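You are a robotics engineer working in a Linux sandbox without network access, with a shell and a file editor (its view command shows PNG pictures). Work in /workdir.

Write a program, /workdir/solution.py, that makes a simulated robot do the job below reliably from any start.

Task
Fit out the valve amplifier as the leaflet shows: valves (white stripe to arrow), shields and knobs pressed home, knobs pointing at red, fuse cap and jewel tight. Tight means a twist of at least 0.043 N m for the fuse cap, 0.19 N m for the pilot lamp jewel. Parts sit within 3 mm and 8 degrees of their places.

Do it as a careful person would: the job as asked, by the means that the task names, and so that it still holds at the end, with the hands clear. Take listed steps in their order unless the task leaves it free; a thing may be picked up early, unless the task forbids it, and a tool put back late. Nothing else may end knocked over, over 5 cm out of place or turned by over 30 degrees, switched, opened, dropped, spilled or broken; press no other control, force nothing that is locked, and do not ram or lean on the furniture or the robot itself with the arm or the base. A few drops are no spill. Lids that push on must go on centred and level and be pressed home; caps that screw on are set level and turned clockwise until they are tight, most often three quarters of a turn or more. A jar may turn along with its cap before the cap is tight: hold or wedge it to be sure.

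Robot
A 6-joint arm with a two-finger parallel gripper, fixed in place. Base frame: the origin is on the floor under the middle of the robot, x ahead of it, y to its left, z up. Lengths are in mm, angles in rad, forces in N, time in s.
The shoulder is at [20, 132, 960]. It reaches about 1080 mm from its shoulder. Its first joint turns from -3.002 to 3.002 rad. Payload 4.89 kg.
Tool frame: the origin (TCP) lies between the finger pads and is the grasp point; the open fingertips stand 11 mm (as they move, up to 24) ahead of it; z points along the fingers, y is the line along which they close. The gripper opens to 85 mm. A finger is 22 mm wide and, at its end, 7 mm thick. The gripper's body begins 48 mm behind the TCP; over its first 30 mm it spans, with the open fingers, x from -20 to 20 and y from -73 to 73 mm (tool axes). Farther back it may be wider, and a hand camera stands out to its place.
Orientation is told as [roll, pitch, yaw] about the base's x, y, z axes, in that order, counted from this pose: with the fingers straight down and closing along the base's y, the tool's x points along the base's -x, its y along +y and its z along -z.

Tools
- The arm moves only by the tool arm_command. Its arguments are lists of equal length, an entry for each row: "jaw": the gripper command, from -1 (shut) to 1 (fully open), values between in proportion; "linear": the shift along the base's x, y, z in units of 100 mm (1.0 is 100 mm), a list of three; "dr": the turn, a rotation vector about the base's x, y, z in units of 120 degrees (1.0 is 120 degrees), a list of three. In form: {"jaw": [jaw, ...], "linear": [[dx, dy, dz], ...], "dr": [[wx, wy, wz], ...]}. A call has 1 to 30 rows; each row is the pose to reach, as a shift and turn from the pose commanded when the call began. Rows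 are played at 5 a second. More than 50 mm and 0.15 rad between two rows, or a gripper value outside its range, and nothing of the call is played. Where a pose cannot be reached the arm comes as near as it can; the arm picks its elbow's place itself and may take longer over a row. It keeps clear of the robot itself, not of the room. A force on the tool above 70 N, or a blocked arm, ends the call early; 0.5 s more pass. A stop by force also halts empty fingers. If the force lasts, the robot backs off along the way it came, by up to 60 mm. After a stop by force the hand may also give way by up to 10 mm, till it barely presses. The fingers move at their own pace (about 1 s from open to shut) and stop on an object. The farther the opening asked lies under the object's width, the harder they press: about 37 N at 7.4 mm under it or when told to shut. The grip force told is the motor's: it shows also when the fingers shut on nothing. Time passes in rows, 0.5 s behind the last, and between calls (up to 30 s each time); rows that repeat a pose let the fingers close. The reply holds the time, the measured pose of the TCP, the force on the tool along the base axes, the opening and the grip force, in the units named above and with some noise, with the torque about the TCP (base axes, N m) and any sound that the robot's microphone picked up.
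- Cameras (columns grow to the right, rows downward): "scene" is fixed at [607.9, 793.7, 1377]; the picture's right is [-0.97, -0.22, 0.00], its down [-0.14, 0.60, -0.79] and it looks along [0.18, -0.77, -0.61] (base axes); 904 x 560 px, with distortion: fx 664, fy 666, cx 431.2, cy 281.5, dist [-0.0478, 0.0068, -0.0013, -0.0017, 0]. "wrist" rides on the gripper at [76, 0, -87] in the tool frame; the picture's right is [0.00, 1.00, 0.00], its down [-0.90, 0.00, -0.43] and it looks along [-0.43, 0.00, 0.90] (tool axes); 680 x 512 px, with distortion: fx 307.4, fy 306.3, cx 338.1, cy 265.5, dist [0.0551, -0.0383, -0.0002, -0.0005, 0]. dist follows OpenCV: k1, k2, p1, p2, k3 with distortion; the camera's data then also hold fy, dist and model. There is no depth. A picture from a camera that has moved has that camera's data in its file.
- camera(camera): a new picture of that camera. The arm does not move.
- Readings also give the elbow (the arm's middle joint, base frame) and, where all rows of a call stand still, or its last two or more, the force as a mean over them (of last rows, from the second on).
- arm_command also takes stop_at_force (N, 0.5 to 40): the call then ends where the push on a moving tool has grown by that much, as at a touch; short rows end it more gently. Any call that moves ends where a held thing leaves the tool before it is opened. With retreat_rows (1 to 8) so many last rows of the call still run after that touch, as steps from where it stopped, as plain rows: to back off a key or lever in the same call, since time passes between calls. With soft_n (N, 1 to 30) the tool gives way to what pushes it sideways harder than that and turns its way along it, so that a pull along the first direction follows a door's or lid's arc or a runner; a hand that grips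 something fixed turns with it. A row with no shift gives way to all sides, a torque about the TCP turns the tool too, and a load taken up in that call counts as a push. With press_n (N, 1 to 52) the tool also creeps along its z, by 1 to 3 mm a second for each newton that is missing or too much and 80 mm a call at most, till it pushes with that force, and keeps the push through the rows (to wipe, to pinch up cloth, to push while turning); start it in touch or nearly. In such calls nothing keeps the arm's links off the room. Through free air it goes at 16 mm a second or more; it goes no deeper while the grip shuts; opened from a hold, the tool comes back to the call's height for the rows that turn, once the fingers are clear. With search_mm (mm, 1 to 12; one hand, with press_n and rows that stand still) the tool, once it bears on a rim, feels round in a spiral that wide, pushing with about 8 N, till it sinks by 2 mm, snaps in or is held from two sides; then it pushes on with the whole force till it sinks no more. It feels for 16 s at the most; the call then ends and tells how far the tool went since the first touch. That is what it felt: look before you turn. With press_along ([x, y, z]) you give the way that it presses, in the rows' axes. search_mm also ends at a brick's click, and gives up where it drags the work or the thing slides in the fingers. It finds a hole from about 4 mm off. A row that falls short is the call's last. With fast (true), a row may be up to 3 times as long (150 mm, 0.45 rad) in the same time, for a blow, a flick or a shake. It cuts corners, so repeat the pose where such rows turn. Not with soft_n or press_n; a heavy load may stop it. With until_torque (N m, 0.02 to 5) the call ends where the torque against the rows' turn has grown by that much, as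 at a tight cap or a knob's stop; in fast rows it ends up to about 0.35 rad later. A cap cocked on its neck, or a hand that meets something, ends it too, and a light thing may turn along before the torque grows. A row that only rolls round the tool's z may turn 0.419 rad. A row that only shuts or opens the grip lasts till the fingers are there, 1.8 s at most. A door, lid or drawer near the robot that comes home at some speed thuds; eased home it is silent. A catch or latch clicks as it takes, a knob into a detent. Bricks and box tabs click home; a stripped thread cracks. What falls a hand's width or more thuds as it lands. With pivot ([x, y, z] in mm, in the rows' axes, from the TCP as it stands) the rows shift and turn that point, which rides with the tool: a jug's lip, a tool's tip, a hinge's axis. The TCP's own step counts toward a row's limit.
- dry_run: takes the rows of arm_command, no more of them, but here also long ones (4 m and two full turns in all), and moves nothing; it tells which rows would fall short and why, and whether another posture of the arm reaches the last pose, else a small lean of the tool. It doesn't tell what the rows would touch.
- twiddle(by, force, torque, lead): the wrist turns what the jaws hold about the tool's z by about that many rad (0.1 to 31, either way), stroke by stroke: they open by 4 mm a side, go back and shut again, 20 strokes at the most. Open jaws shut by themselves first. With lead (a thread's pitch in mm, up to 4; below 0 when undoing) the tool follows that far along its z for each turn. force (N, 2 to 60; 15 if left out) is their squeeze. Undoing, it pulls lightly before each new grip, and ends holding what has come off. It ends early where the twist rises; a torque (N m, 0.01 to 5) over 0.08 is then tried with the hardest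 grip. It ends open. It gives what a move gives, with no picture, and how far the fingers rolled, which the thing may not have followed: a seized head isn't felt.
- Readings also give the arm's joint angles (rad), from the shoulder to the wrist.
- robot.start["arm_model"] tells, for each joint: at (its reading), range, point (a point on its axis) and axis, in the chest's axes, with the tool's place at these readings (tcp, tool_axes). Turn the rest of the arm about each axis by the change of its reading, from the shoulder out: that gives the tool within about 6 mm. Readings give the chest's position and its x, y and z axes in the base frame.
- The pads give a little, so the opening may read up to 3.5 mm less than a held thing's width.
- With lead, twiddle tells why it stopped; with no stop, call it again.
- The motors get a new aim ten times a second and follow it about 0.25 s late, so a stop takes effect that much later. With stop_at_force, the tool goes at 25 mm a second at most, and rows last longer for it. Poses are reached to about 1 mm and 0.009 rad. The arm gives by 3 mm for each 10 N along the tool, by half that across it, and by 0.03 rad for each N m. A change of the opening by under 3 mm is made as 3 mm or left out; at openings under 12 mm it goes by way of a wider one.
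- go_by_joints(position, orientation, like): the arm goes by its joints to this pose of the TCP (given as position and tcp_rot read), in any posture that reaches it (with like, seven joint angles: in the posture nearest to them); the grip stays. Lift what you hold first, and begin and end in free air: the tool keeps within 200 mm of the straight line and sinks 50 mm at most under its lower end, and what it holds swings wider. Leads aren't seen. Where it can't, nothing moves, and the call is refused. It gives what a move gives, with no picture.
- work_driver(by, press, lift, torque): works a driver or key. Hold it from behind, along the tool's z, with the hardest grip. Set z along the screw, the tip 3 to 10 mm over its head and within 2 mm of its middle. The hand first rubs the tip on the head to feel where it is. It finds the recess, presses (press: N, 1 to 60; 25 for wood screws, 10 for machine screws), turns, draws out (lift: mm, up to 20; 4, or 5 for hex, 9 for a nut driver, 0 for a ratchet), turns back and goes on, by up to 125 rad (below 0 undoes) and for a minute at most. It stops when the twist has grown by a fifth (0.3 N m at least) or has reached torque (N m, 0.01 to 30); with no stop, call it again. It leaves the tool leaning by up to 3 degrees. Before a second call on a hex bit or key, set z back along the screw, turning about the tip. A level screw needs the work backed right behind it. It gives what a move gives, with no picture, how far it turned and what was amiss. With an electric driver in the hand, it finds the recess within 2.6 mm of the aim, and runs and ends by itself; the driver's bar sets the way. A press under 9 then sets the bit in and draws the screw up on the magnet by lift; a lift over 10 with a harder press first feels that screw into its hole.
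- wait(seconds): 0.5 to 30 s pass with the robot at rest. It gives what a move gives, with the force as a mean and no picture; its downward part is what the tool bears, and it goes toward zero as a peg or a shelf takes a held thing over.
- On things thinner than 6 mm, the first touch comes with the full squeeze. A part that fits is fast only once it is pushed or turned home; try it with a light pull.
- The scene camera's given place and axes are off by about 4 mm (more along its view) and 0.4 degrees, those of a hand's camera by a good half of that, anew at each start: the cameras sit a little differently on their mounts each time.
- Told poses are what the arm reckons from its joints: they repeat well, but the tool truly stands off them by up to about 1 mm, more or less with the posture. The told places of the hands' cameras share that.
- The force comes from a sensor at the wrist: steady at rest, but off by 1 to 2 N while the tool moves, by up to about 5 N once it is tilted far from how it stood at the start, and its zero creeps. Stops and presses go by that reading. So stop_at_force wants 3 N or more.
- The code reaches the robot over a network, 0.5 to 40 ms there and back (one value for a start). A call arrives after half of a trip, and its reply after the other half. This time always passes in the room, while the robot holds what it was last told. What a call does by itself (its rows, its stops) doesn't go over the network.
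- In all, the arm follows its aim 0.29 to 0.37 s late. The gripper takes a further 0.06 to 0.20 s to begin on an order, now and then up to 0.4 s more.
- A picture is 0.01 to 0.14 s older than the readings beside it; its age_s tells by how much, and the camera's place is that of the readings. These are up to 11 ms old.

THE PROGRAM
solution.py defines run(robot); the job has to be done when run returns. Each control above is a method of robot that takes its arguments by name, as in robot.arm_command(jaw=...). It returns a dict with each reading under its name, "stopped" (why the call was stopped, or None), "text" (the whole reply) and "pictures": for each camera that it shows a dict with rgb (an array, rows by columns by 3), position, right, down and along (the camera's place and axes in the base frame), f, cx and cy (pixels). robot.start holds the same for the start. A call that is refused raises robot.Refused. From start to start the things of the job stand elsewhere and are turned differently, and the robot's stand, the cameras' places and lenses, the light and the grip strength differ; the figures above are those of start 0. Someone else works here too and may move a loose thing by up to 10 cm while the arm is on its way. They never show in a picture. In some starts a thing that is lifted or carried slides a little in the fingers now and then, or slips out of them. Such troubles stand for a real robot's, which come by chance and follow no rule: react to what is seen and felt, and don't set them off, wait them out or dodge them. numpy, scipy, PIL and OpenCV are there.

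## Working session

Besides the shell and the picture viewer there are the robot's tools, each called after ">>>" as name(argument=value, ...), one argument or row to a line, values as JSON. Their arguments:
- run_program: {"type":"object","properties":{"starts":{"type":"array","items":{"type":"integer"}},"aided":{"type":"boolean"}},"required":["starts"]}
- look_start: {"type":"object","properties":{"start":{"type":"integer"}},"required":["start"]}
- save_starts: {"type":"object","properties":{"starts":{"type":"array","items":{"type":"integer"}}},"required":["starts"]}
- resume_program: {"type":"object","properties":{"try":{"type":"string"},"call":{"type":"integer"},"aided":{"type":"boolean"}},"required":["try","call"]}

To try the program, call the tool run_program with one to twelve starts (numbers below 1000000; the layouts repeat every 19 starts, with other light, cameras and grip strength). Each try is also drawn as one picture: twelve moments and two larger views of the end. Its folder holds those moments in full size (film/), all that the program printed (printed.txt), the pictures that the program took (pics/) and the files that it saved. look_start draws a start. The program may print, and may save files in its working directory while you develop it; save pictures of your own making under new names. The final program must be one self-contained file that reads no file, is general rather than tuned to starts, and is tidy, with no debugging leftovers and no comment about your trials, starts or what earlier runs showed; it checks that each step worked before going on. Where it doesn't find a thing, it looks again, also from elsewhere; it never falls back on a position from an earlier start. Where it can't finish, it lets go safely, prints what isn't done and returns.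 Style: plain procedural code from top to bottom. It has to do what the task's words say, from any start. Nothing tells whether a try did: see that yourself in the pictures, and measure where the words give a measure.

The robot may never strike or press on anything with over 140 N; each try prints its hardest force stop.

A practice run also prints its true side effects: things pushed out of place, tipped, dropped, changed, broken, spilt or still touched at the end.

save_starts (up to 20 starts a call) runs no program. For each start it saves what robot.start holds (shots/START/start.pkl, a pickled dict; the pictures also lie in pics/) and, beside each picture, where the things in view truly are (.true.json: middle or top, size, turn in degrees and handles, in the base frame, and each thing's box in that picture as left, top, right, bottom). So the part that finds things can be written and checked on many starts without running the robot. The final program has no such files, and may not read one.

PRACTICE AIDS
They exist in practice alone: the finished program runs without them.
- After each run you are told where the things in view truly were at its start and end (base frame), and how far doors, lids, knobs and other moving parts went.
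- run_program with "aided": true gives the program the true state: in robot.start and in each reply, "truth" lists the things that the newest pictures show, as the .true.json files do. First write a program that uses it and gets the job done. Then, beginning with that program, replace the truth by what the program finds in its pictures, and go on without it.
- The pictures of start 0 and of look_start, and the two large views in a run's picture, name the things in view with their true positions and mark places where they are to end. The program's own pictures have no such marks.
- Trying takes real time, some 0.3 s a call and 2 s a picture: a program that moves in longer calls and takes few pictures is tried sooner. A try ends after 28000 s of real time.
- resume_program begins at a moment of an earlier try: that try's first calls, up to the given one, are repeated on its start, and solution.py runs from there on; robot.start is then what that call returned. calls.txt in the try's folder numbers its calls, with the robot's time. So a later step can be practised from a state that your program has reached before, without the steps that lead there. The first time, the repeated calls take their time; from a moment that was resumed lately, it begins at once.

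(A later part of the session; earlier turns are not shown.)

>>> run_program(
  starts=[76,77,80,82,89,91,57,62],
  aided=true,
)

```text
start 76: the program ran to its end; ended at 1461 s after 647 calls; force stops 0; side effects: none; picture: runs/026_start76/film.png
truly, at the start (base frame, mm): amplifier chassis middle [856.0, 202.0, 801.0], turned 87.0 degrees; mains fuse middle [686.0, 50.0, 760.0], turned -84.0 degrees; preamp valve middle [706.0, 303.0, 781.0], turned -66.0 degrees; preamp valve middle [705.0, 123.0, 781.0], turned -126.0 degrees; valve shield middle [794.0, -62.0, 773.0], turned -118.0 degrees; valve shield middle [680.0, -184.0, 773.0], turned -76.0 degrees; power valve middle [707.0, 363.0, 790.0], turned -106.0 degrees; power valve middle [705.0, 183.0, 790.0], turned -51.0 degrees; rectifier valve middle [706.0, 243.0, 797.0], turned -116.0 degrees; fuse cap middle [639.0, 144.0, 748.0], turned -155.0 degrees; pilot lamp jewel middle [618.0, -61.0, 748.0], turned -74.0 degrees; pointer knob middle [640.0, 361.0, 748.0], turned -46.0 degrees; pointer knob middle [634.0, 288.0, 748.0], turned -139.0 degrees; pointer knob middle [641.0, 206.0, 748.0], turned -16.0 degrees; valve block middle [706.0, 243.0, 750.0], turned -91.0 degrees
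truly, at the end (base frame, mm): amplifier chassis middle [856.0, 202.0, 801.0], turned 87.0 degrees; mains fuse middle [923.0, 334.0, 802.0], turned -71.0 degrees; preamp valve middle [853.0, 127.0, 821.0], turned 87.0 degrees; valve shield middle [850.0, 57.0, 829.0], turned -162.0 degrees; valve shield middle [853.0, 127.0, 829.0], turned 170.0 degrees; power valve middle [857.0, 197.0, 830.0], turned 89.0 degrees; power valve middle [860.0, 262.0, 830.0], turned 89.0 degrees; rectifier valve middle [863.0, 336.0, 838.0], turned 88.0 degrees; fuse cap middle [790.0, 230.0, 804.0], turned -158.0 degrees; pilot lamp jewel middle [618.0, -61.0, 748.0], turned -74.0 degrees; pointer knob middle [640.0, 361.0, 748.0], turned -46.0 degrees; pointer knob middle [634.0, 288.0, 748.0], turned -139.0 degrees; pointer knob middle [641.0, 206.0, 748.0], turned -16.0 degrees; valve block middle [706.0, 243.0, 750.0], turned -91.0 degrees; fuse block middle [686.0, 50.0, 748.0], turned -84.0 degrees; white patch lead middle [705.0, 550.0, 743.0]
Not done: part 9 of 13, a fuse cap.
DROP; FAIL shield 257; survey; misplaced shield [807.6 -81.4 760. ] t90 err [11.2 17.9  1.   0.   0. ]; misplaced shield [870.9 525.  806.1] t180 err [ -41.6 -557.2  -12.1    0.   -90. ]; notthere shield [13.8 11.9  1.   0.   0. ] 355.1; aside?; survey; aside; DROP; FAIL power  696; deck [ 0.7  0.3  0.9  0.  -0.3] 0.79; aside?; survey; aside; DROP; FAIL fuse 996; survey; 1128.4 travel<carry heard: thud; DROP; FAIL fuse c 1133; deck [-0.1  2.7  1. | cpu 182

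start 77: the program ran to its end; ended at 1527 s after 723 calls; force stops 0; side effects: none; picture: runs/026_start77/film.png
truly, at the start (base frame, mm): amplifier chassis middle [950.0, 146.0, 801.0], turned -95.0 degrees; mains fuse middle [679.0, 206.0, 760.0], turned -71.0 degrees; preamp valve middle [785.0, 322.0, 781.0], turned -63.0 degrees; preamp valve middle [792.0, 142.0, 781.0], turned -123.0 degrees; valve shield middle [772.0, 67.0, 773.0], turned 38.0 degrees; valve shield middle [781.0, -57.0, 773.0], turned 89.0 degrees; power valve middle [817.0, 496.0, 755.0], turned 130.0 degrees; power valve middle [790.0, 202.0, 790.0], turned -48.0 degrees; rectifier valve middle [788.0, 262.0, 797.0], turned -113.0 degrees; fuse cap middle [682.0, 121.0, 748.0], turned -175.0 degrees; pilot lamp jewel middle [675.0, -17.0, 748.0], turned -2.0 degrees; pointer knob middle [701.0, 436.0, 748.0], turned -48.0 degrees; pointer knob middle [678.0, 355.0, 748.0], turned -105.0 degrees; pointer knob middle [684.0, 276.0, 748.0], turned -21.0 degrees; fuse block middle [679.0, 206.0, 748.0], turned -71.0 degrees; valve block middle [788.0, 262.0, 750.0], turned -88.0 degrees
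truly, at the end (base frame, mm): amplifier chassis middle [950.0, 146.0, 801.0], turned -95.0 degrees; preamp valve middle [964.0, 290.0, 821.0], turned -94.0 degrees; preamp valve middle [958.0, 221.0, 821.0], turned -95.0 degrees; valve shield middle [964.0, 290.0, 829.0], turned 63.0 degrees; valve shield middle [957.0, 221.0, 829.0], turned -145.0 degrees; power valve middle [945.0, 86.0, 830.0], turned -92.0 degrees; power valve middle [951.0, 151.0, 830.0], turned -93.0 degrees; rectifier valve middle [938.0, 12.0, 837.0], turned -93.0 degrees; fuse cap middle [878.0, 17.0, 816.0], turned 171.0 degrees; pilot lamp jewel middle [885.0, 87.0, 807.0], turned 40.0 degrees; pointer knob middle [907.0, 291.0, 807.0], turned -95.0 degrees; pointer knob middle [900.0, 226.0, 807.0], turned -95.0 degrees; pointer knob middle [894.0, 161.0, 807.0], turned -96.0 degrees; fuse block middle [679.0, 206.0, 748.0], turned -71.0 degrees; valve block middle [788.0, 262.0, 750.0], turned -88.0 degrees
DROP; FAIL shield 228; survey; 404.1 feel_into<put_down stopped in row 9: the held thing left the tool; the commanded pose is now the measured one; aside?; survey; aside; DROP; FAIL fuse c 830; survey; DROP; FAIL jewel 1061; survey; DROP; FAIL knob 1387; survey; aside | cpu 138

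start 80: the program ran to its end; ended at 2391 s after 1099 calls; force stops 0; side effects: none; picture: runs/026_start80/film.png
truly, at the start (base frame, mm): amplifier chassis middle [811.0, 227.0, 801.0], turned -87.0 degrees; mains fuse middle [588.0, 245.0, 760.0], turned -90.0 degrees; preamp valve middle [662.0, 380.0, 781.0], turned -65.0 degrees; preamp valve middle [662.0, 200.0, 781.0], turned -125.0 degrees; valve shield middle [647.0, 114.0, 773.0], turned -95.0 degrees; valve shield middle [783.0, -86.0, 773.0], turned -99.0 degrees; power valve middle [662.0, 440.0, 790.0], turned -105.0 degrees; power valve middle [662.0, 260.0, 790.0], turned -50.0 degrees; rectifier valve middle [662.0, 320.0, 797.0], turned -115.0 degrees; fuse cap middle [609.0, 65.0, 748.0], turned -89.0 degrees; pilot lamp jewel middle [716.0, -18.0, 748.0], turned 80.0 degrees; pointer knob middle [651.0, 506.0, 748.0], turned 126.0 degrees; pointer knob middle [585.0, 349.0, 748.0], turned -116.0 degrees; pointer knob middle [605.0, 298.0, 748.0], turned 10.0 degrees
truly, at the end (base frame, mm): amplifier chassis middle [811.0, 227.0, 801.0], turned -87.0 degrees; mains fuse middle [695.0, 122.0, 743.0], turned -80.0 degrees; preamp valve middle [808.0, 302.0, 821.0], turned -86.0 degrees; preamp valve middle [804.0, 372.0, 821.0], turned -87.0 degrees; valve shield middle [803.0, 372.0, 829.0], turned -79.0 degrees; valve shield middle [807.0, 302.0, 829.0], turned -127.0 degrees; power valve middle [811.0, 232.0, 830.0], turned -85.0 degrees; power valve middle [814.0, 167.0, 830.0], turned -86.0 degrees; rectifier valve middle [818.0, 92.0, 837.0], turned -84.0 degrees; fuse cap middle [609.0, 65.0, 748.0], turned -89.0 degrees; pilot lamp jewel middle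 [716.0, -18.0, 748.0], turned 80.0 degrees; pointer knob middle [606.0, 578.0, 748.0], turned 114.0 degrees; pointer knob middle [585.0, 349.0, 748.0], turned -116.0 degrees; pointer knob middle [605.0, 298.0, 748.0], turned 10.0 degrees; valve block middle [662.0, 320.0, 750.0], turned -90.0 degrees; fuse block middle [588.0, 245.0, 748.0], turned -90.0 degrees
py", line 1751, in play
    if r['t']-SPY.since>1300: raise RuntimeError('stuck')
                              ^^^^^^^^^^^^^^^^^^^^^^^^^^^
RuntimeError: stuck

DROP; FAIL preamp 209; deck [0.2 0.1 0.1 0.  0.9] 0.81; aside?; survey; aside; 531.1 travel<carry heard: thud; DROP; FAIL shield 537; survey; aside; DROP; FAIL power  818; deck [-0.4  1.8  0.4  0.   0.3] 0.84; aside?; survey; aside; DROP; FAIL fuse 1127; survey; misplaced fuse [588.4 245.2 744. ] t0 err [ 106.4 -122.9  -17.    -0.    90. ]; gone fuse [ 106.4 -122.9  -17.    -0.    90. ] 1194.8; survey; misplaced fuse [588.  245.2 744. ] t0 err [  | cpu 299

start 82: the program ran to its end; ended at 2097 s after 919 calls; force stops 0; side effects: none; picture: runs/026_start82/film.png
truly, at the start (base frame, mm): amplifier chassis middle [927.0, 247.0, 801.0], turned -88.0 degrees; mains fuse middle [624.0, 211.0, 760.0], turned -88.0 degrees; preamp valve middle [712.0, 380.0, 781.0], turned -65.0 degrees; preamp valve middle [712.0, 200.0, 781.0], turned -125.0 degrees; valve shield middle [661.0, 84.0, 773.0], turned 115.0 degrees; valve shield middle [735.0, 99.0, 773.0], turned -177.0 degrees; power valve middle [783.0, 304.0, 755.0], turned -151.0 degrees; power valve middle [712.0, 260.0, 790.0], turned -50.0 degrees; rectifier valve middle [712.0, 320.0, 797.0], turned -115.0 degrees; fuse cap middle [618.0, 21.0, 748.0], turned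 -16.0 degrees; pilot lamp jewel middle [684.0, 139.0, 748.0], turned -113.0 degrees; pointer knob middle [783.0, 542.0, 748.0], turned 44.0 degrees; pointer knob middle [652.0, 468.0, 748.0], turned 21.0 degrees; pointer knob middle [639.0, 392.0, 748.0], turned -36.0 degrees; fuse block middle [624.0, 211.0, 748.0], turned -88.0 degrees
truly, at the end (base frame, mm): amplifier chassis middle [927.0, 247.0, 801.0], turned -88.0 degrees; mains fuse middle [871.0, 111.0, 802.0], turned -165.0 degrees; preamp valve middle [923.0, 392.0, 821.0], turned -88.0 degrees; preamp valve middle [925.0, 322.0, 821.0], turned -88.0 degrees; valve shield middle [924.0, 322.0, 829.0], turned 140.0 degrees; valve shield middle [922.0, 392.0, 829.0], turned -146.0 degrees; power valve middle [929.0, 187.0, 830.0], turned -89.0 degrees; power valve middle [927.0, 252.0, 830.0], turned -86.0 degrees; rectifier valve middle [931.0, 112.0, 837.0], turned -89.0 degrees; fuse cap middle [705.0, 15.0, 748.0], turned 16.0 degrees; pilot lamp jewel middle [684.0, 139.0, 748.0], turned -113.0 degrees; pointer knob middle [783.0, 542.0, 748.0], turned 44.0 degrees; pointer knob middle [652.0, 468.0, 748.0], turned 21.0 degrees; pointer knob middle [639.0, 392.0, 748.0], turned -36.0 degrees; valve block middle [712.0, 320.0, 750.0], turned -90.0 degrees; leaflet middle [1161.0, 214.0, 963.0], turned -91.0 degrees
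py", line 1751, in play
    if r['t']-SPY.since>1300: raise RuntimeError('stuck')
                              ^^^^^^^^^^^^^^^^^^^^^^^^^^^
RuntimeError: stuck

FAIL preamp 202; DROP; FAIL shield 341; deck [-0.6  1.2 -1.8  0.   0. ] 0.69; aside?; survey; aside; aside; DROP; FAIL fuse c 838; deck [ -0.9  -0.6   1.   -0.  180. ] 0.95; aside?; survey; misplaced fuse cap [710.4  38.  740. ] t0 err [ -0.3   0.3   0.    0.  180. ]; inhand fuse cap [ -1.   -1.2   0.7   0.  179.7] 962.4; FAIL fuse c 999; coax True [15.   0.9]; aside?; survey; misplaced fuse cap [725.1  37.9 740. ] t0 err [ -1.    0.6   0.    0.  | cpu 208

start 89: the program ran to its end; ended at 1871 s after 743 calls; force stops 0; side effects: va shield1 on the floor; picture: runs/026_start89/film.png
truly, at the start (base frame, mm): amplifier chassis middle [923.0, 206.0, 801.0], turned -95.0 degrees; mains fuse middle [693.0, 239.0, 760.0], turned -93.0 degrees; preamp valve middle [762.0, 380.0, 781.0], turned -65.0 degrees; preamp valve middle [762.0, 200.0, 781.0], turned -125.0 degrees; valve shield middle [736.0, 99.0, 773.0], turned -10.0 degrees; valve shield middle [839.0, -124.0, 773.0], turned 92.0 degrees; power valve middle [863.0, 502.0, 755.0], turned 162.0 degrees; power valve middle [762.0, 260.0, 790.0], turned -50.0 degrees; rectifier valve middle [762.0, 320.0, 797.0], turned -115.0 degrees; fuse cap middle [705.0, 148.0, 748.0], turned -100.0 degrees; pilot lamp jewel middle [772.0, -4.0, 748.0], turned -49.0 degrees; pointer knob middle [766.0, 546.0, 748.0], turned -3.0 degrees; pointer knob middle [690.0, 444.0, 748.0], turned 26.0 degrees; pointer knob middle [671.0, 339.0, 748.0], turned -30.0 degrees; fuse block middle [693.0, 239.0, 748.0], turned -93.0 degrees; valve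 block middle [762.0, 320.0, 750.0], turned -90.0 degrees
truly, at the end (base frame, mm): amplifier chassis middle [923.0, 206.0, 801.0], turned -95.0 degrees; mains fuse middle [693.0, 239.0, 760.0], turned -93.0 degrees; valve shield middle [936.0, 350.0, 829.0], turned 20.0 degrees; power valve middle [863.0, 502.0, 755.0], turned 162.0 degrees; power valve middle [762.0, 260.0, 790.0], turned -50.0 degrees; rectifier valve middle [762.0, 320.0, 797.0], turned -115.0 degrees; fuse cap middle [705.0, 148.0, 748.0], turned -100.0 degrees; pilot lamp jewel middle [772.0, -4.0, 748.0], turned -49.0 degrees; pointer knob middle [766.0, 546.0, 748.0], turned -3.0 degrees; pointer knob middle [690.0, 444.0, 748.0], turned 26.0 degrees; pointer knob middle [671.0, 339.0, 748.0], turned -30.0 degrees; white patch plug middle [874.0, 626.0, 747.0], turned -90.0 degrees; white patch plug middle [874.0, 674.0, 747.0], turned -90.0 degrees; white patch lead middle [755.0, 650.0, 743.0]; yellow patch plug middle [874.0, 726.0, 747.0], turned -90.0 degrees; valve block middle [762.0, 320.0, 750.0], turned -90.0 degrees
py", line 1751, in play
    if r['t']-SPY.since>1300: raise RuntimeError('stuck')
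                              ^^^^^^^^^^^^^^^^^^^^^^^^^^^
RuntimeError: stuck

DROP; FAIL preamp 172; deck [-0.8  0.8 -0.8 -0.   3.2] 0.72; aside?; survey; aside; DROP; FAIL shield 420; deck [ 0.3  0.9  1.7  0.  -1.3] 0.64; aside?; survey; aside; 649.6 travel<carry heard: thud; 650.4 travel<carry heard: thud, thud, thud; DROP; FAIL shield 655; survey; misplaced shield [944.2 564.4 806.1] t180 err [  -7.3 -214.5   55.9   -0.  -180. ]; aside?; survey; misplaced shield [1019.5  557.2  806.1] t180 err [ -82.6 -207.3   55.9   -0 | cpu 444

start 91: the program ran to its end; ended at 2638 s after 1164 calls; force stops 0; side effects: none; picture: runs/026_start91/film.png
truly, at the start (base frame, mm): amplifier chassis middle [808.0, 172.0, 801.0], turned -84.0 degrees; mains fuse middle [539.0, 250.0, 760.0], turned -102.0 degrees; preamp valve middle [678.0, 417.0, 774.0], turned -130.0 degrees; preamp valve middle [612.0, 200.0, 781.0], turned -125.0 degrees; valve shield middle [654.0, 75.0, 773.0], turned -64.0 degrees; valve shield middle [639.0, -27.0, 773.0], turned -37.0 degrees; power valve middle [749.0, 435.0, 755.0], turned -139.0 degrees; power valve middle [612.0, 260.0, 790.0], turned -50.0 degrees; rectifier valve middle [612.0, 320.0, 797.0], turned -115.0 degrees; fuse cap middle [538.0, 180.0, 748.0], turned 8.0 degrees; pilot lamp jewel middle [586.0, 127.0, 748.0], turned 154.0 degrees; pointer knob middle [587.0, 512.0, 748.0], turned 159.0 degrees; pointer knob middle [546.0, 461.0, 748.0], turned -152.0 degrees; pointer knob middle [528.0, 382.0, 748.0], turned -24.0 degrees; fuse block middle [539.0, 250.0, 748.0], turned -102.0 degrees; valve block middle [612.0, 320.0, 750.0], turned -90.0 degrees
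truly, at the end (base frame, mm): amplifier chassis middle [807.0, 171.0, 801.0], turned -84.0 degrees; preamp valve middle [794.0, 316.0, 821.0], turned -85.0 degrees; preamp valve middle [800.0, 246.0, 821.0], turned -83.0 degrees; valve shield middle [793.0, 316.0, 829.0], turned -42.0 degrees; valve shield middle [800.0, 246.0, 829.0], turned -2.0 degrees; power valve middle [813.0, 112.0, 830.0], turned -85.0 degrees; power valve middle [807.0, 176.0, 830.0], turned -84.0 degrees; rectifier valve middle [821.0, 37.0, 837.0], turned -82.0 degrees; fuse cap middle [761.0, 31.0, 816.0], turned 6.0 degrees; pilot lamp jewel middle [754.0, 101.0, 806.0], turned 158.0 degrees; pointer knob middle [587.0, 512.0, 748.0], turned 159.0 degrees; pointer knob middle [546.0, 461.0, 748.0], turned -152.0 degrees; pointer knob middle [528.0, 382.0, 748.0], turned -24.0 degrees; fuse block middle [539.0, 250.0, 748.0], turned -102.0 degrees; valve block middle [612.0, 320.0, 750.0], turned -90.0 degrees
Not done: part 10 of 13, a jewel.
DROP; FAIL preamp 175; deck [-2.4  0.   0.4 -0.   1.8] 0.78; aside?; survey; aside; DROP; FAIL shield 419; survey; aside; aside; DROP; FAIL shield 667; deck [-1.  -0.7  1.  -0.   0. ] 0.88; aside?; survey; aside; 1136.8 travel<carry heard: thud; DROP; FAIL fuse c 1142; survey; FAIL fuse c 1236; survey; coax True [-7.6 12.9]; aside?; survey; FAIL fuse c 1431; survey; aside; notthere jewel [-31.1 -93.   -0.5   0.    0. ] 1684.8; FAIL jewel 1684; su | cpu 226

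start 57: the program ran to its end; ended at 2252 s after 1055 calls; force stops 0; side effects: none; picture: runs/026_start57/film.png
truly, at the start (base frame, mm): amplifier chassis middle [856.0, 202.0, 801.0], turned 87.0 degrees; mains fuse middle [686.0, 50.0, 760.0], turned -84.0 degrees; preamp valve middle [706.0, 303.0, 781.0], turned -66.0 degrees; preamp valve middle [705.0, 123.0, 781.0], turned -126.0 degrees; valve shield middle [794.0, -62.0, 773.0], turned -118.0 degrees; valve shield middle [680.0, -184.0, 773.0], turned -76.0 degrees; power valve middle [707.0, 363.0, 790.0], turned -106.0 degrees; power valve middle [705.0, 183.0, 790.0], turned -51.0 degrees; rectifier valve middle [706.0, 243.0, 797.0], turned -116.0 degrees; fuse cap middle [639.0, 144.0, 748.0], turned -155.0 degrees; pilot lamp jewel middle [618.0, -61.0, 748.0], turned -74.0 degrees; pointer knob middle [640.0, 361.0, 748.0], turned -46.0 degrees; pointer knob middle [634.0, 288.0, 748.0], turned -139.0 degrees; pointer knob middle [641.0, 206.0, 748.0], turned -16.0 degrees; fuse block middle [686.0, 50.0, 748.0], turned -84.0 degrees; valve block middle [706.0, 243.0, 750.0], turned -91.0 degrees
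truly, at the end (base frame, mm): amplifier chassis middle [856.0, 202.0, 801.0], turned 87.0 degrees; mains fuse middle [746.0, 140.0, 743.0], turned -155.0 degrees; valve shield middle [850.0, 57.0, 829.0], turned -105.0 degrees; valve shield middle [853.0, 127.0, 829.0], turned -59.0 degrees; power valve middle [860.0, 262.0, 830.0], turned 88.0 degrees; power valve middle [857.0, 197.0, 830.0], turned 93.0 degrees; rectifier valve middle [863.0, 337.0, 837.0], turned 89.0 degrees; fuse cap middle [639.0, 144.0, 748.0], turned -155.0 degrees; pilot lamp jewel middle [618.0, -61.0, 748.0], turned -74.0 degrees; pointer knob middle [640.0, 361.0, 748.0], turned -46.0 degrees; pointer knob middle [634.0, 288.0, 748.0], turned -139.0 degrees; pointer knob middle [641.0, 206.0, 748.0], turned -16.0 degrees; fuse block middle [686.0, 50.0, 748.0], turned -84.0 degrees; valve block middle [706.0, 243.0, 750.0], turned -91.0 degrees; leaflet middle [1161.0, 112.0, 963.0], turned -89.0 degrees
py", line 1751, in play
    if r['t']-SPY.since>1300: raise RuntimeError('stuck')
                              ^^^^^^^^^^^^^^^^^^^^^^^^^^^
RuntimeError: stuck

DROP; FAIL shield 241; deck [-0.6 -0.4 -0.5 -0.   0. ] 0.80; aside?; survey; misplaced shield [ 699.1 -108.   806.1] t180 err [   2.6   -2.7   -0.1    0.  -180. ]; 431.1 travel<carry heard: thud; DROP; FAIL shield 437; survey; aside; DROP; FAIL power  646; survey; inhand power valve [-0.4  1.2  0.2  5.3 -0.2] 745.2; aside; 984.7 travel<carry heard: thud; DROP; FAIL fuse 989; survey; misplaced fuse [685.1  51.5 744. ] t0 err [ 60.5  90.  -17.    0 | cpu 303

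start 62: the program ran to its end; ended at 3056 s after 1321 calls; force stops 0; side effects: none; picture: runs/026_start62/film.png
truly, at the start (base frame, mm): amplifier chassis middle [843.0, -137.0, 801.0], turned 81.0 degrees; mains fuse middle [600.0, -222.0, 760.0], turned -85.0 degrees; preamp valve middle [662.0, 30.0, 781.0], turned -65.0 degrees; preamp valve middle [662.0, -150.0, 781.0], turned -125.0 degrees; valve shield middle [676.0, -270.0, 773.0], turned -61.0 degrees; valve shield middle [685.0, -379.0, 773.0], turned 81.0 degrees; power valve middle [823.0, 145.0, 755.0], turned -173.0 degrees; power valve middle [662.0, -90.0, 790.0], turned -50.0 degrees; rectifier valve middle [662.0, -30.0, 797.0], turned -115.0 degrees; fuse cap middle [617.0, -288.0, 748.0], turned -70.0 degrees; pilot lamp jewel middle [592.0, -359.0, 748.0], turned 111.0 degrees; pointer knob middle [688.0, 173.0, 748.0], turned -4.0 degrees; pointer knob middle [593.0, 69.0, 748.0], turned 49.0 degrees; pointer knob middle [589.0, -94.0, 748.0], turned 5.0 degrees; fuse block middle [600.0, -222.0, 748.0], turned -85.0 degrees; valve block middle [662.0, -30.0, 750.0], turned -90.0 degrees
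truly, at the end (base frame, mm): amplifier chassis middle [843.0, -137.0, 801.0], turned 81.0 degrees; valve shield middle [832.0, -211.0, 829.0], turned -149.0 degrees; valve shield middle [821.0, -281.0, 829.0], turned 69.0 degrees; power valve middle [853.0, -78.0, 830.0], turned 82.0 degrees; power valve middle [843.0, -142.0, 830.0], turned 81.0 degrees; rectifier valve middle [864.0, -4.0, 837.0], turned 83.0 degrees; fuse cap middle [923.0, -13.0, 816.0], turned -51.0 degrees; pilot lamp jewel middle [912.0, -82.0, 807.0], turned 148.0 degrees; pointer knob middle [879.0, -284.0, 807.0], turned 81.0 degrees; pointer knob middle [889.0, -220.0, 807.0], turned 82.0 degrees; pointer knob middle [898.0, -156.0, 807.0], turned 81.0 degrees; valve block middle [662.0, -30.0, 750.0], turned -90.0 degrees; fuse block middle [600.0, -222.0, 748.0], turned -85.0 degrees
DROP; FAIL preamp 123; deck [ 0.3 -0.4  0.5 -0.  -0.7] 0.86; aside?; survey; aside; DROP; FAIL shield 420; deck [-0.5 -0.9 -1.1  0.   0. ] 0.81; aside?; survey; notthere shield [-76.4  28.2   0.    0.    0. ] 531.5; FAIL shield 531; survey; DROP; FAIL shield 669; deck [ 1.2 -0.8 -0.2 -0.   0. ] 0.41; aside?; survey; misplaced shield [ 629.8 -435.2  806.1] t180 err [   2.5   -2.5   -0.1    0.  -180. ]; aside; 1308.5 travel<carry heard: thud; DROP; | cpu 334
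```

```bash
cd /workdir; ls; ls src dev; wc -l src/*.py; ls runs 2>/dev/null | tail -20
```

```text
dev
pics
runs
shots
solution.py
src
start0
v
dev:
b1.py
ba0.py
base.py
build.sh
c4.npy
cam.py
drop.py
e1.py
e10.py
e11.py
e12.py
e13.py
e2.py
e3.py
e4.py
e5.py
e6.py
e7.py
e8.py
e9.py
ed.py
f.sh
hand.py
lg.sh
lib.py
log.sh
m1.py
m2.py
mk.py
mont.py
plan.py
sh.py
spy.py
stub.py
t1.py
t10.py
t11.py
t12.py
t13.py
t14.py
t15.py
t16.py
t17.py
t18.py
t19.py
t2.py
t20.py
t21.py
t22.py
t23.py
t24.py
t25.py
t26.py
t27.py
t28.py
t29.py
t3.py
t30.py
t31.py
t32.py
t33.py
t34.py
t35.py
t36.py
t37.py
t38.py
t39.py
t4.py
t40.py
t41.py
t42.py
t43.py
t44.py
t45.py
t46.py
t47.py
t48.py
t49.py
t5.py
t50.py
t51.py
t6.py
t7.py
t8.py
t9.py
t9b.py
truthlib.py
x.py
x1.py
x2.py

src:
a_head.py
b_room.py
c_motion.py
d_pictures.py
e_looks.py
f_finding.py
g_looking.py
s_skills.py
t_chassis.py
u_run.py
  141 src/a_head.py
  187 src/b_room.py
   98 src/c_motion.py
  148 src/d_pictures.py
  258 src/e_looks.py
  249 src/f_finding.py
  166 src/g_looking.py
  330 src/s_skills.py
   91 src/t_chassis.py
   26 src/u_run.py
 1694 total
024_start106
024_start107
024_start108
024_start109
025_start76
025_start77
025_start78
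025_start80
025_start82
025_start89
025_start91
025_start92
026_start57
026_start62
026_start76
026_start77
026_start80
026_start82
026_start89
026_start91
```

```bash
cd /workdir; cat src/a_head.py src/b_room.py src/c_motion.py
```

```text
"""Fits out the valve amplifier in the order of its leaflet.

Lengths are in mm, angles in rad, forces in N. Poses are 4 x 4 matrices in the robot's base frame.
A part's own frame stands at its foot with z along its axis; a valve's stripe lies towards -y and a
knob points towards +y. The chassis frame lies in the middle of the deck, with the controls at -y.
"""
from types import SimpleNamespace as Record

import cv2
import numpy as np
from scipy import ndimage
from scipy.optimize import least_squares
from scipy.spatial import cKDTree
from scipy.spatial.transform import Rotation

# ---------------------------------------------------------------- the things of the job

BENCH = 740.0
DECK = BENCH + 55
BLOCK_TOP = BENCH + 20
BLOCK_HOLES = (-120, -60, 0, 60, 120)
PINS = 13.5
VALVES = ("preamp valve", "power valve", "rectifier valve")
KEYED = VALVES + ("knob",)
SMALL = ("fuse", "fuse cap", "jewel", "knob")

# outline: (height, radius) from the foot up.  width: between the pads.  hold: height at which the tool's
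# axis crosses the part's.  low: lowest height for the fingertips.  entry: height above home at which the part
# rests once it has found its hole.  rise: height above home at which it hangs free.  push: force that seats it.
KINDS = {
    "preamp valve": Record(outline=[(0, 15.75), (18, 15.75), (18.1, 14), (46, 14), (52, 10), (54.5, 3)],
                           width=28, hold=35, low=20, entry=11.5, rise=27, push=27),
    "power valve": Record(outline=[(0, 15.75), (18, 15.75), (18.1, 14.75), (64, 14.75), (70, 10), (72.5, 3)],
                          width=29.5, hold=44, low=26, entry=11.5, rise=27, push=27),
    "rectifier valve": Record(outline=[(0, 15.75), (18, 15.75), (18.1, 14.75), (50, 19.5), (70, 14), (80, 13), (88, 4)],
                              width=38, hold=50, low=33, entry=11.5, rise=27, push=27),
    "shield": Record(outline=[(0, 20), (60, 20), (66, 17.5)], width=40, hold=46, low=28, entry=12, rise=64, push=25),
    "fuse": Record(outline=[(0, 3.15), (32, 3.15)], width=6.3, hold=20, low=21, entry=7, rise=25, push=0),
    "jewel": Record(outline=[(0, 9.75), (9, 9.75), (14, 7), (17, 2)], width=19.5, hold=6, low=1.5, entry=4, rise=16, push=0),
    "fuse cap": Record(outline=[(0, 9.5), (16, 9.5)], width=19, hold=10, low=2.5, entry=5, rise=18, push=0),
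    "knob": Record(outline=[(0, 13), (16, 13)], width=14.4, hold=11, low=4.5, entry=8, rise=18, push=22),
}

# The leaflet's steps: what goes in, and where its foot ends in the chassis frame.
STEPS = (
    ("preamp valve", (-145, 0, 4)), ("preamp valve", (-75, 0, 4)),
    ("shield", (-145, 0, 1)), ("shield", (-75, 0, 1)),
    ("power valve", (-5, 0, 4)), ("power valve", (60, 0, 4)),
    ("rectifier valve", (135, 0, 4)),
    ("fuse", (135, -60, -1)), ("fuse cap", (135, -60, 13)), ("jewel", (65, -60, 3)),
    ("knob", (-140, -60, 4)), ("knob", (-75, -60, 4)), ("knob", (-10, -60, 4)),
)
TIGHT = {"fuse cap": 0.043, "jewel": 0.19}

# ---------------------------------------------------------------- geometry

UP = np.array([0.0, 0.0, 1.0])
FINGERS_DOWN = np.diag([-1.0, 1.0, -1.0, 1.0])
FIRST_JOINT = np.array([60.0, 0.0, 960.0])
CAMERA_OUT = 76.0


def shift(x, y, z):
    pose = np.eye(4)
    pose[:3, 3] = x, y, z
    return pose


def turn(x, y, z):
    pose = np.eye(4)
    pose[:3, :3] = cv2.Rodrigues(np.array([x, y, z], float))[0]
    return pose


def raised(pose, by):
    return shift(0, 0, by) @ pose


def inverse(pose):
    return np.linalg.inv(pose)


def placed(pose, points):
    return np.asarray(points, float) @ pose[:3, :3].T + pose[:3, 3]


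def nudged(pose, by):
    """The pose shifted by by[:3] and turned about its own origin by by[3:], both in base axes."""
    result = turn(*by[3:]) @ pose
    result[:3, 3] = pose[:3, 3] + by[:3]
    return result


def difference(start, end):
    """The nudge that takes start to end."""
    return np.r_[end[:3, 3] - start[:3, 3], Rotation.from_matrix(end[:3, :3] @ start[:3, :3].T).as_rotvec()]


def length(vector):
    return np.linalg.norm(vector, axis=-1)


def unit(vector):
    return vector / np.maximum(length(vector), 1e-9)[..., None]


def wrapped(angle):
    return (angle + np.pi) % (2 * np.pi) - np.pi


def heading(vector):
    return np.arctan2(vector[1], vector[0])


def outward(point):
    """The level direction from the robot to a point."""
    return unit((point - FIRST_JOINT) * (1, 1, 0))


def swing(axis):
    """The shortest rotation vector that takes the vertical to this axis."""
    return unit(np.cross(UP, axis)) * np.arccos(np.clip(axis[2], -1, 1))


def tilt_of(pose):
    return np.arccos(np.clip(pose[2, 2], -1, 1))


def stands(pose):
    return pose[2, 2] > 0.999


def ring(radius, height, count):
    angles = np.arange(count) * 2 * np.pi / count
    return np.c_[radius * np.cos(angles), radius * np.sin(angles), np.full(count, float(height))]


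def lattice(xs, ys, zs):
    return np.stack(np.meshgrid(xs, ys, zs, indexing="ij"), -1).reshape(-1, 3).astype(float)


# ---------------------------------------------------------------- reach and clearance

# The wall's frame stands on the bench at the mat's right-hand end, with y pointing out of the wall.
# Its profile, as x and y, allows for the door frame that stands out of it in front of the bench.
WALL_PROFILE = (-480, -280), (130, 0)
WALL_POINTS = np.array([(x, np.interp(x, *WALL_PROFILE), z) for x in range(-700, 301, 25) for z in range(0, 501, 25)])
NO_WALL = shift(0, -3000, BENCH)


def arm_posture(tool):
    """Reach to spare, the last joint's angle, and points along the wrist's links."""
    along = tool[:3, 2]
    wrist = tool[:3, 3] - 242 * along
    x, y, _ = wrist - FIRST_JOINT
    first = np.arctan2(y, x) - np.arcsin(min(134 / np.hypot(x, y), 1))
    side = np.array([-np.sin(first), np.cos(first), 0])
    link = unit(np.cross(side, along))
    forearm = wrist + 100 * link - 134 * side
    stretch = length(forearm - FIRST_JOINT)
    roll = np.arctan2(-link @ tool[:3, 1], link @ tool[:3, 0])
    return Record(spare=min(817 - stretch, stretch - 260), roll=roll,
                  links=np.array([wrist, wrist + 100 * link, forearm + 67 * side, forearm]))


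def fingertip(width):
    """How far the fingertips stand ahead of the TCP at this opening."""
    return np.interp(width, (30, 40, 60, 85), (24, 22.3, 18.6, 11))


def hand_boxes(width):
    """The half of the hand at +y as rounded boxes in the tool frame: middles, half sizes and radii."""
    tip, pad = fingertip(width), width / 2
    knuckle = 62 + width / 8
    boxes = np.array([
        (-11, 11, pad, pad + 8, tip - 20, tip, 0),
        (-11, 11, pad, pad + 15, tip - 38, tip - 20, 0),
        (-14, 14, pad, pad + 31, -80, tip - 38, 0),
        (-20, 20, 0, pad + 25, -80, tip - 45, 0),
        (-14, 14, 0, knuckle, -95, tip - 68, 0),
        (-30, 30, 0, 40, -100, -72, 0),
        (0, 0, 0, 0, -240, -105, 41),
        (-55, -38, 0, 20, -122, -84, 0),
        (30, 100, 0, 15, -122, -80, 0)], float)
    return (boxes[:, 1:6:2] + boxes[:, 0:6:2]) / 2, (boxes[:, 1:6:2] - boxes[:, 0:6:2]) / 2, boxes[:, 6]


def clearance(points, tool, width, load=None):
    """The gap, up to 30 mm, between the points and the hand, its wrist and the part that it carries."""
    middles, halves, radii = hand_boxes(width)
    local = placed(inverse(tool), points)
    local[:, 1] = np.abs(local[:, 1])
    near = local[(np.abs(local[:, 0] - 22) < 108) & (local[:, 1] < 103) & (local[:, 2] < 54)]
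    gaps = [30.0, np.min(length(np.maximum(np.abs(near[:, None] - middles) - halves, 0)) - radii, initial=30)]
    slope = tool[2, :3] * (1, 0, 1) - np.abs(tool[2, :3]) * (0, 1, 0)
    above_bench = tool[2, 3] + middles @ slope - halves @ np.abs(slope) - radii - BENCH
    gaps += [above_bench[1:].min(), 12 * above_bench[0]]
    for link in arm_posture(tool).links:
        high = points[points[:, 2] > link[2] - 92]
        gaps += [np.min(length(high - link), initial=92) - 62, link[2] - 62 - BENCH]
    if load is not None:
        outline = np.array(KINDS[load.kind].outline)
        local = placed(load.grasp @ inverse(tool), points)
        below = np.maximum(-PINS * (load.kind in VALVES) - local[:, 2], local[:, 2] - outline[-1, 0])
        beside = length(local[:, :2]) - outline[:, 1].max()
        gaps.append(np.hypot(np.maximum(below, 0), np.maximum(beside, 0)).min())
    return np.min(gaps)


def box_points(x0, x1, y0, y1, z0, z1):
    """Points on the top and the sides of a box."""
    points = lattice(*(np.linspace(a, b, int((b - a) / 7) + 2) for a, b in ((x0, x1), (y0, y1), (z0, z1))))
    return points[np.isin(points[:, 0], (x0, x1)) | np.isin(points[:, 1], (y0, y1)) | (points[:, 2] == z1)]


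def round_points(outline):
    """Points on the top and the side of a turned shape."""
    heights, radii = np.transpose(outline)
    levels = np.linspace(heights[0], heights[-1], int(np.ptp(heights) / 6) + 2)
    return np.vstack([ring(np.interp(z, heights, radii), z, 16) for z in levels] + [ring(radii[-1] / 2, heights[-1], 6)])


def chassis_points():
    posts = [(-110, 68, 16, 50), (-145, 0, 17.5, 9), (-75, 0, 17.5, 9), (135, -60, 5, 9), (65, -60, 3, 9),
             (-140, -60, 1, 12), (-75, -60, 1, 12), (-10, -60, 1, 12)]
    return np.vstack([box_points(-180, 180, -95, 95, -55, -9), box_points(72, 158, 57, 79, 0, 67), box_points(80, 150, 44, 92, 0, 59),
                      box_points(-54, 14, 57, 79, 0, 53), box_points(-47, 7, 44, 92, 0, 47)]
                     + [round_points([(0, radius), (top, radius)]) + (x, y, 0) for x, y, radius, top in posts]
                     + [lattice(np.linspace(-180, 180, 70), (-95, 95), 0), lattice((-180, 180), np.linspace(-95, 95, 38), 0)])


def obstacles(job, but=None):
    """Points on everything that stands on the bench."""
    clouds = [job.clutter, placed(job.chassis, chassis_points()), placed(job.wall, WALL_POINTS)]
    for block in job.blocks:
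        corners = corners_of(block.kind)
        clouds.append(placed(block.pose, box_points(*np.c_[corners.min(0), corners.max(0)].ravel())))
    for part in job.loose:
        if part is not but:
            clouds.append(placed(part.pose, round_points(KINDS[part.kind].outline)))
    for kind, place in job.fitted:
        clouds.append(placed(job.chassis, round_points(KINDS[kind].outline) + place))
    return np.vstack(clouds)


# ---------------------------------------------------------------- choosing a grasp

GRASP_TURNS = np.radians(np.arange(0, 360, 10))
UPRIGHT_TILTS = np.radians([0, 5, -5, 10, -10, 14, -14, 18, -18, 21, -21, 24, -24, 27, -27, 30, -30])
SIDE_TILTS = np.radians(np.arange(-150, 151, 7.5))
OPEN_BY = 14
# The rectifier's glass has sixteen faces, and it rolls in the fingers unless the pads lie on two of them.
FACET = np.pi / 8


def grasp_pose(kind, about, tilt):
    """The tool's pose in a standing part's frame: turned about the part's axis, then tilted about the closing line."""
    shape = KINDS[kind]
    if kind == "rectifier valve":
        about = (np.floor(about / FACET) + 0.5) * FACET
    depth = (shape.hold - shape.low - 11 * abs(np.sin(tilt))) / np.cos(tilt)
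    return (shift(0, 0, shape.hold) @ turn(0, 0, about) @ turn(0, tilt, 0) @ FINGERS_DOWN
            @ shift(0, 0, depth - fingertip(shape.width)))


def side_grasp_pose(part, about, tilt, slide):
    """The same for a fallen part, slid along its axis and raised till the fingertips are off the floor."""
    hold, depth = KINDS[part.kind].hold + slide, 2 if part.kind in SMALL else 6
    lean = np.copysign(tilt_of(part.pose), tilt)
    sag = depth * np.cos(tilt - lean) + 11 * abs(np.sin(tilt - lean))
    lift = max(part.floor + 1.2 + sag - placed(part.pose, (0, 0, hold))[2], 0)
    return (shift(0, 0, hold) @ turn(0, 0, about) @ turn(0, lean, 0) @ shift(0, 0, lift) @ turn(0, tilt - lean, 0)
            @ FINGERS_DOWN @ shift(0, 0, depth - fingertip(span(part))))


def span(part):
    """How wide the part is between the pads."""
    return 28 if part.kind == "knob" and not stands(part.pose) else KINDS[part.kind].width


def backed_off(tool, by):
    """The tool drawn back as nearly upward as the plane of its pads allows."""
    return shift(*(by * unit(UP - tool[2, 1] * tool[:3, 1]))) @ tool


def pose_cost(points, tool, width, rise):
    """How awkward it is to work at this pose and up to rise above it; infinite where it can't be done."""
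    low, high = arm_posture(tool), arm_posture(raised(tool, rise))
    spare = min(low.spare, high.spare)
    if spare < 4 or abs(low.roll) > 2.97 or tool[2, 2] > -0.3:
        return np.inf
    gap = clearance(points, tool, width)
    if gap < 3:
        return np.inf
    return ((max(0, 1 - spare / 25) * 2) ** 2 + (max(0, 1 - gap / 14) * 3) ** 2 + 8 * abs(tool[2, 1])
            + max(0, abs(low.roll) - 2.7) * 2 + abs(low.roll) / 20)


def arrival_costs(points, kind, goal, grasps):
    """How awkward it is to bring a part to the goal by each of a round of grasps, with room to turn one that screws on."""
    costs = [pose_cost(points, goal @ grasp, KINDS[kind].width + 9, KINDS[kind].rise) for grasp in grasps]
    return np.mean([np.roll(costs, k) for k in ((-2, -1, 0, 1, 2) if kind in TIGHT else (0,))], axis=0)


def plan_grasp(job, part, goals, keyed, slide=0):
    """The best way to take a part to one of the goals, or None. Unless it is keyed, it may arrive turned about its axis."""
    points, best = obstacles(job, part), None
    upright, handiest = stands(part.pose), np.mean([tilt_of(pose) for pose in [part.pose] + goals[:1]])
    for tilt in UPRIGHT_TILTS if upright else sorted(SIDE_TILTS, key=lambda tilt: abs(abs(tilt) - handiest)):
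        start = np.full(len(GRASP_TURNS), 4 * abs(abs(tilt) - handiest) + abs(slide) / 30)
        if best is not None and start[0] >= best.cost:
            break
        if part.kind == "knob" and upright:
            askew = np.abs(np.cos(GRASP_TURNS))
            start += np.where(askew > (0.01 if keyed else 0.7), np.inf, 15 * askew)
        if part.kind in VALVES and keyed:
            start += np.maximum(np.abs(wrapped(GRASP_TURNS - np.pi / 2)) - 0.15, 0) ** 2 * 5
        grasps = [grasp_pose(part.kind, about, tilt) if upright else side_grasp_pose(part, about, tilt, slide) for about in GRASP_TURNS]
        for i in np.flatnonzero(np.isfinite(start)):
            start[i] += pose_cost(points, part.pose @ grasps[i], span(part) + OPEN_BY, 25)
        for goal in goals if np.isfinite(start).any() else ():
            end = arrival_costs(points, part.kind, goal, grasps)
            i, j = [np.argmin(start + end)] * 2 if keyed else (np.argmin(start), np.argmin(end))
            if start[i] + end[j] < (np.inf if best is None else best.cost):
                best = Record(cost=start[i] + end[j], grasp=grasps[i], goal=goal @ grasps[j] @ inverse(grasps[i]))
    return best


# ---------------------------------------------------------------- moving the arm

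def measured(job):
    pose = shift(*job.reply["position"])
    pose[:3, :3] = Rotation.from_euler("xyz", job.reply["tcp_rot"]).as_matrix()
    return pose @ FINGERS_DOWN


def felt(job):
    """The force and the torque on the tool, counted from the last reading in free air."""
    return np.r_[job.reply["force"], job.reply["torque"]] - job.tare


def play(job, poses, widths=None, **options):
    """Plays the poses as rows. Tells whether all of them were played."""
    widths = [job.width] * len(poses) if widths is None else widths
    for first in range(0, len(poses), 21):
        rows = np.array([difference(job.aim, pose) for pose in poses[first:first + 21]])
        last = first + len(rows) - 1
        job.reply = job.robot.arm_command(
            jaw=[float(width) / 42.5 - 1 for width in widths[first:last + 1]], linear=(rows[:, :3] / 100).tolist(),
            dr=(rows[:, 3:] / np.radians(120)).tolist(), **options)
        job.heard += job.reply["text"]
        job.aim, job.width = poses[last], widths[last]
        error = difference(job.aim, measured(job))
        cut_short = job.reply["stopped"] or "out of reach" in job.reply["text"]
        drifted = length(felt(job)[:3]) < 3 and (length(error[:3]) > 1 or length(error[3:]) > 0.01)
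        if cut_short or drifted or "press_n" in options:
            job.aim = measured(job)
        if cut_short:
            return False
    return True


def line(start, end, step=40.0):
    """Evenly spaced poses from start (left out) to end."""
    whole = difference(start, end)
    count = int(max(length(whole[:3]) / step, length(whole[3:]) / 0.13)) + 1
    return [nudged(start, whole * k / count) for k in range(1, count + 1)]


def move(job, pose, step=40.0, **options):
    return play(job, line(job.aim, pose, step) + [pose], **options)


def set_fingers(job, width):
    play(job, [job.aim], [width])


def within_reach(tool):
    """The pose, leant outward and drawn in by as little as lets the arm reach it."""
    out = outward(tool[:3, 3])
    for _ in range(100):
        if arm_posture(tool).spare >= 3:
            break
        tool = nudged(tool, np.r_[-0.5 * out, 0.005 * np.cross(out, UP)])
    return tool


def off_wall(job, tool):
    """The pose, shifted by as much as keeps the wrist clear of the wall."""
    x, y, _ = placed(inverse(job.wall), arm_posture(tool).links).T
    gap = np.min(y - np.interp(x, *WALL_PROFILE)) - 85
    return shift(*job.wall[:3, 1] * max(-1.2 * gap, 0)) @ tool


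def crossing(start, end):
    """Poses from start to end that turn the way round which the last joint allows."""
    leans = [swing(-pose[:3, 2]) for pose in (start, end)]
    first, last = (heading((turn(*-lean) @ pose @ FINGERS_DOWN)[:, 0]) for lean, pose in zip(leans, (start, end)))
    step, lean, short = end[:3, 3] - start[:3, 3], leans[1] - leans[0], wrapped(last - first)
    ways = []
    for roll in (short, short - np.copysign(2 * np.pi, short)):
        count = int(max(length(step) / 40, (length(lean) + abs(roll)) / 0.125)) + 1
        ways.append([within_reach(shift(*(start[:3, 3] + s * step)) @ turn(*(leans[0] + s * lean))
                                  @ turn(0, 0, first + s * roll) @ FINGERS_DOWN) for s in np.linspace(0, 1, count + 1)])
    return min(ways, key=lambda way: np.abs(np.diff([arm_posture(pose).roll for pose in way])).sum())


def travel(job, goal, width=None):
    """Goes up, across and down to a pose, no higher than it takes to keep well clear of everything."""
    points = obstacles(job, job.held)
    width = job.width if width is None else width
    widest = span(job.held) if job.held else max(width, job.width)
    lowest = max(job.aim[2, 3], goal[2, 3])
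    for height in np.arange(lowest, max(lowest, 1010) + 1, 15):
        way = crossing(raised(job.aim, height - job.aim[2, 3]), raised(goal, height - goal[2, 3]))
        if all(clearance(points, pose, widest, job.held) > 18 for a, b in zip(way, way[1:]) for pose in [a] + line(a, b, 22)):
            break
    lift = line(job.aim, way[0], 25)
    poses = lift + [pose for a, b in zip([way[0]] + way, way + [way[-1]]) for pose in line(a, b, 48)]
    poses = [within_reach(pose) for pose in poses + line(way[-1], goal, 25) + [goal]]
    arrived = play(job, poses, [job.width] * len(lift) + [width] * (len(poses) - len(lift)))
    if arrived and length(job.reply["force"]) < 9:
        job.tare = job.tare + felt(job)
    return arrived
```

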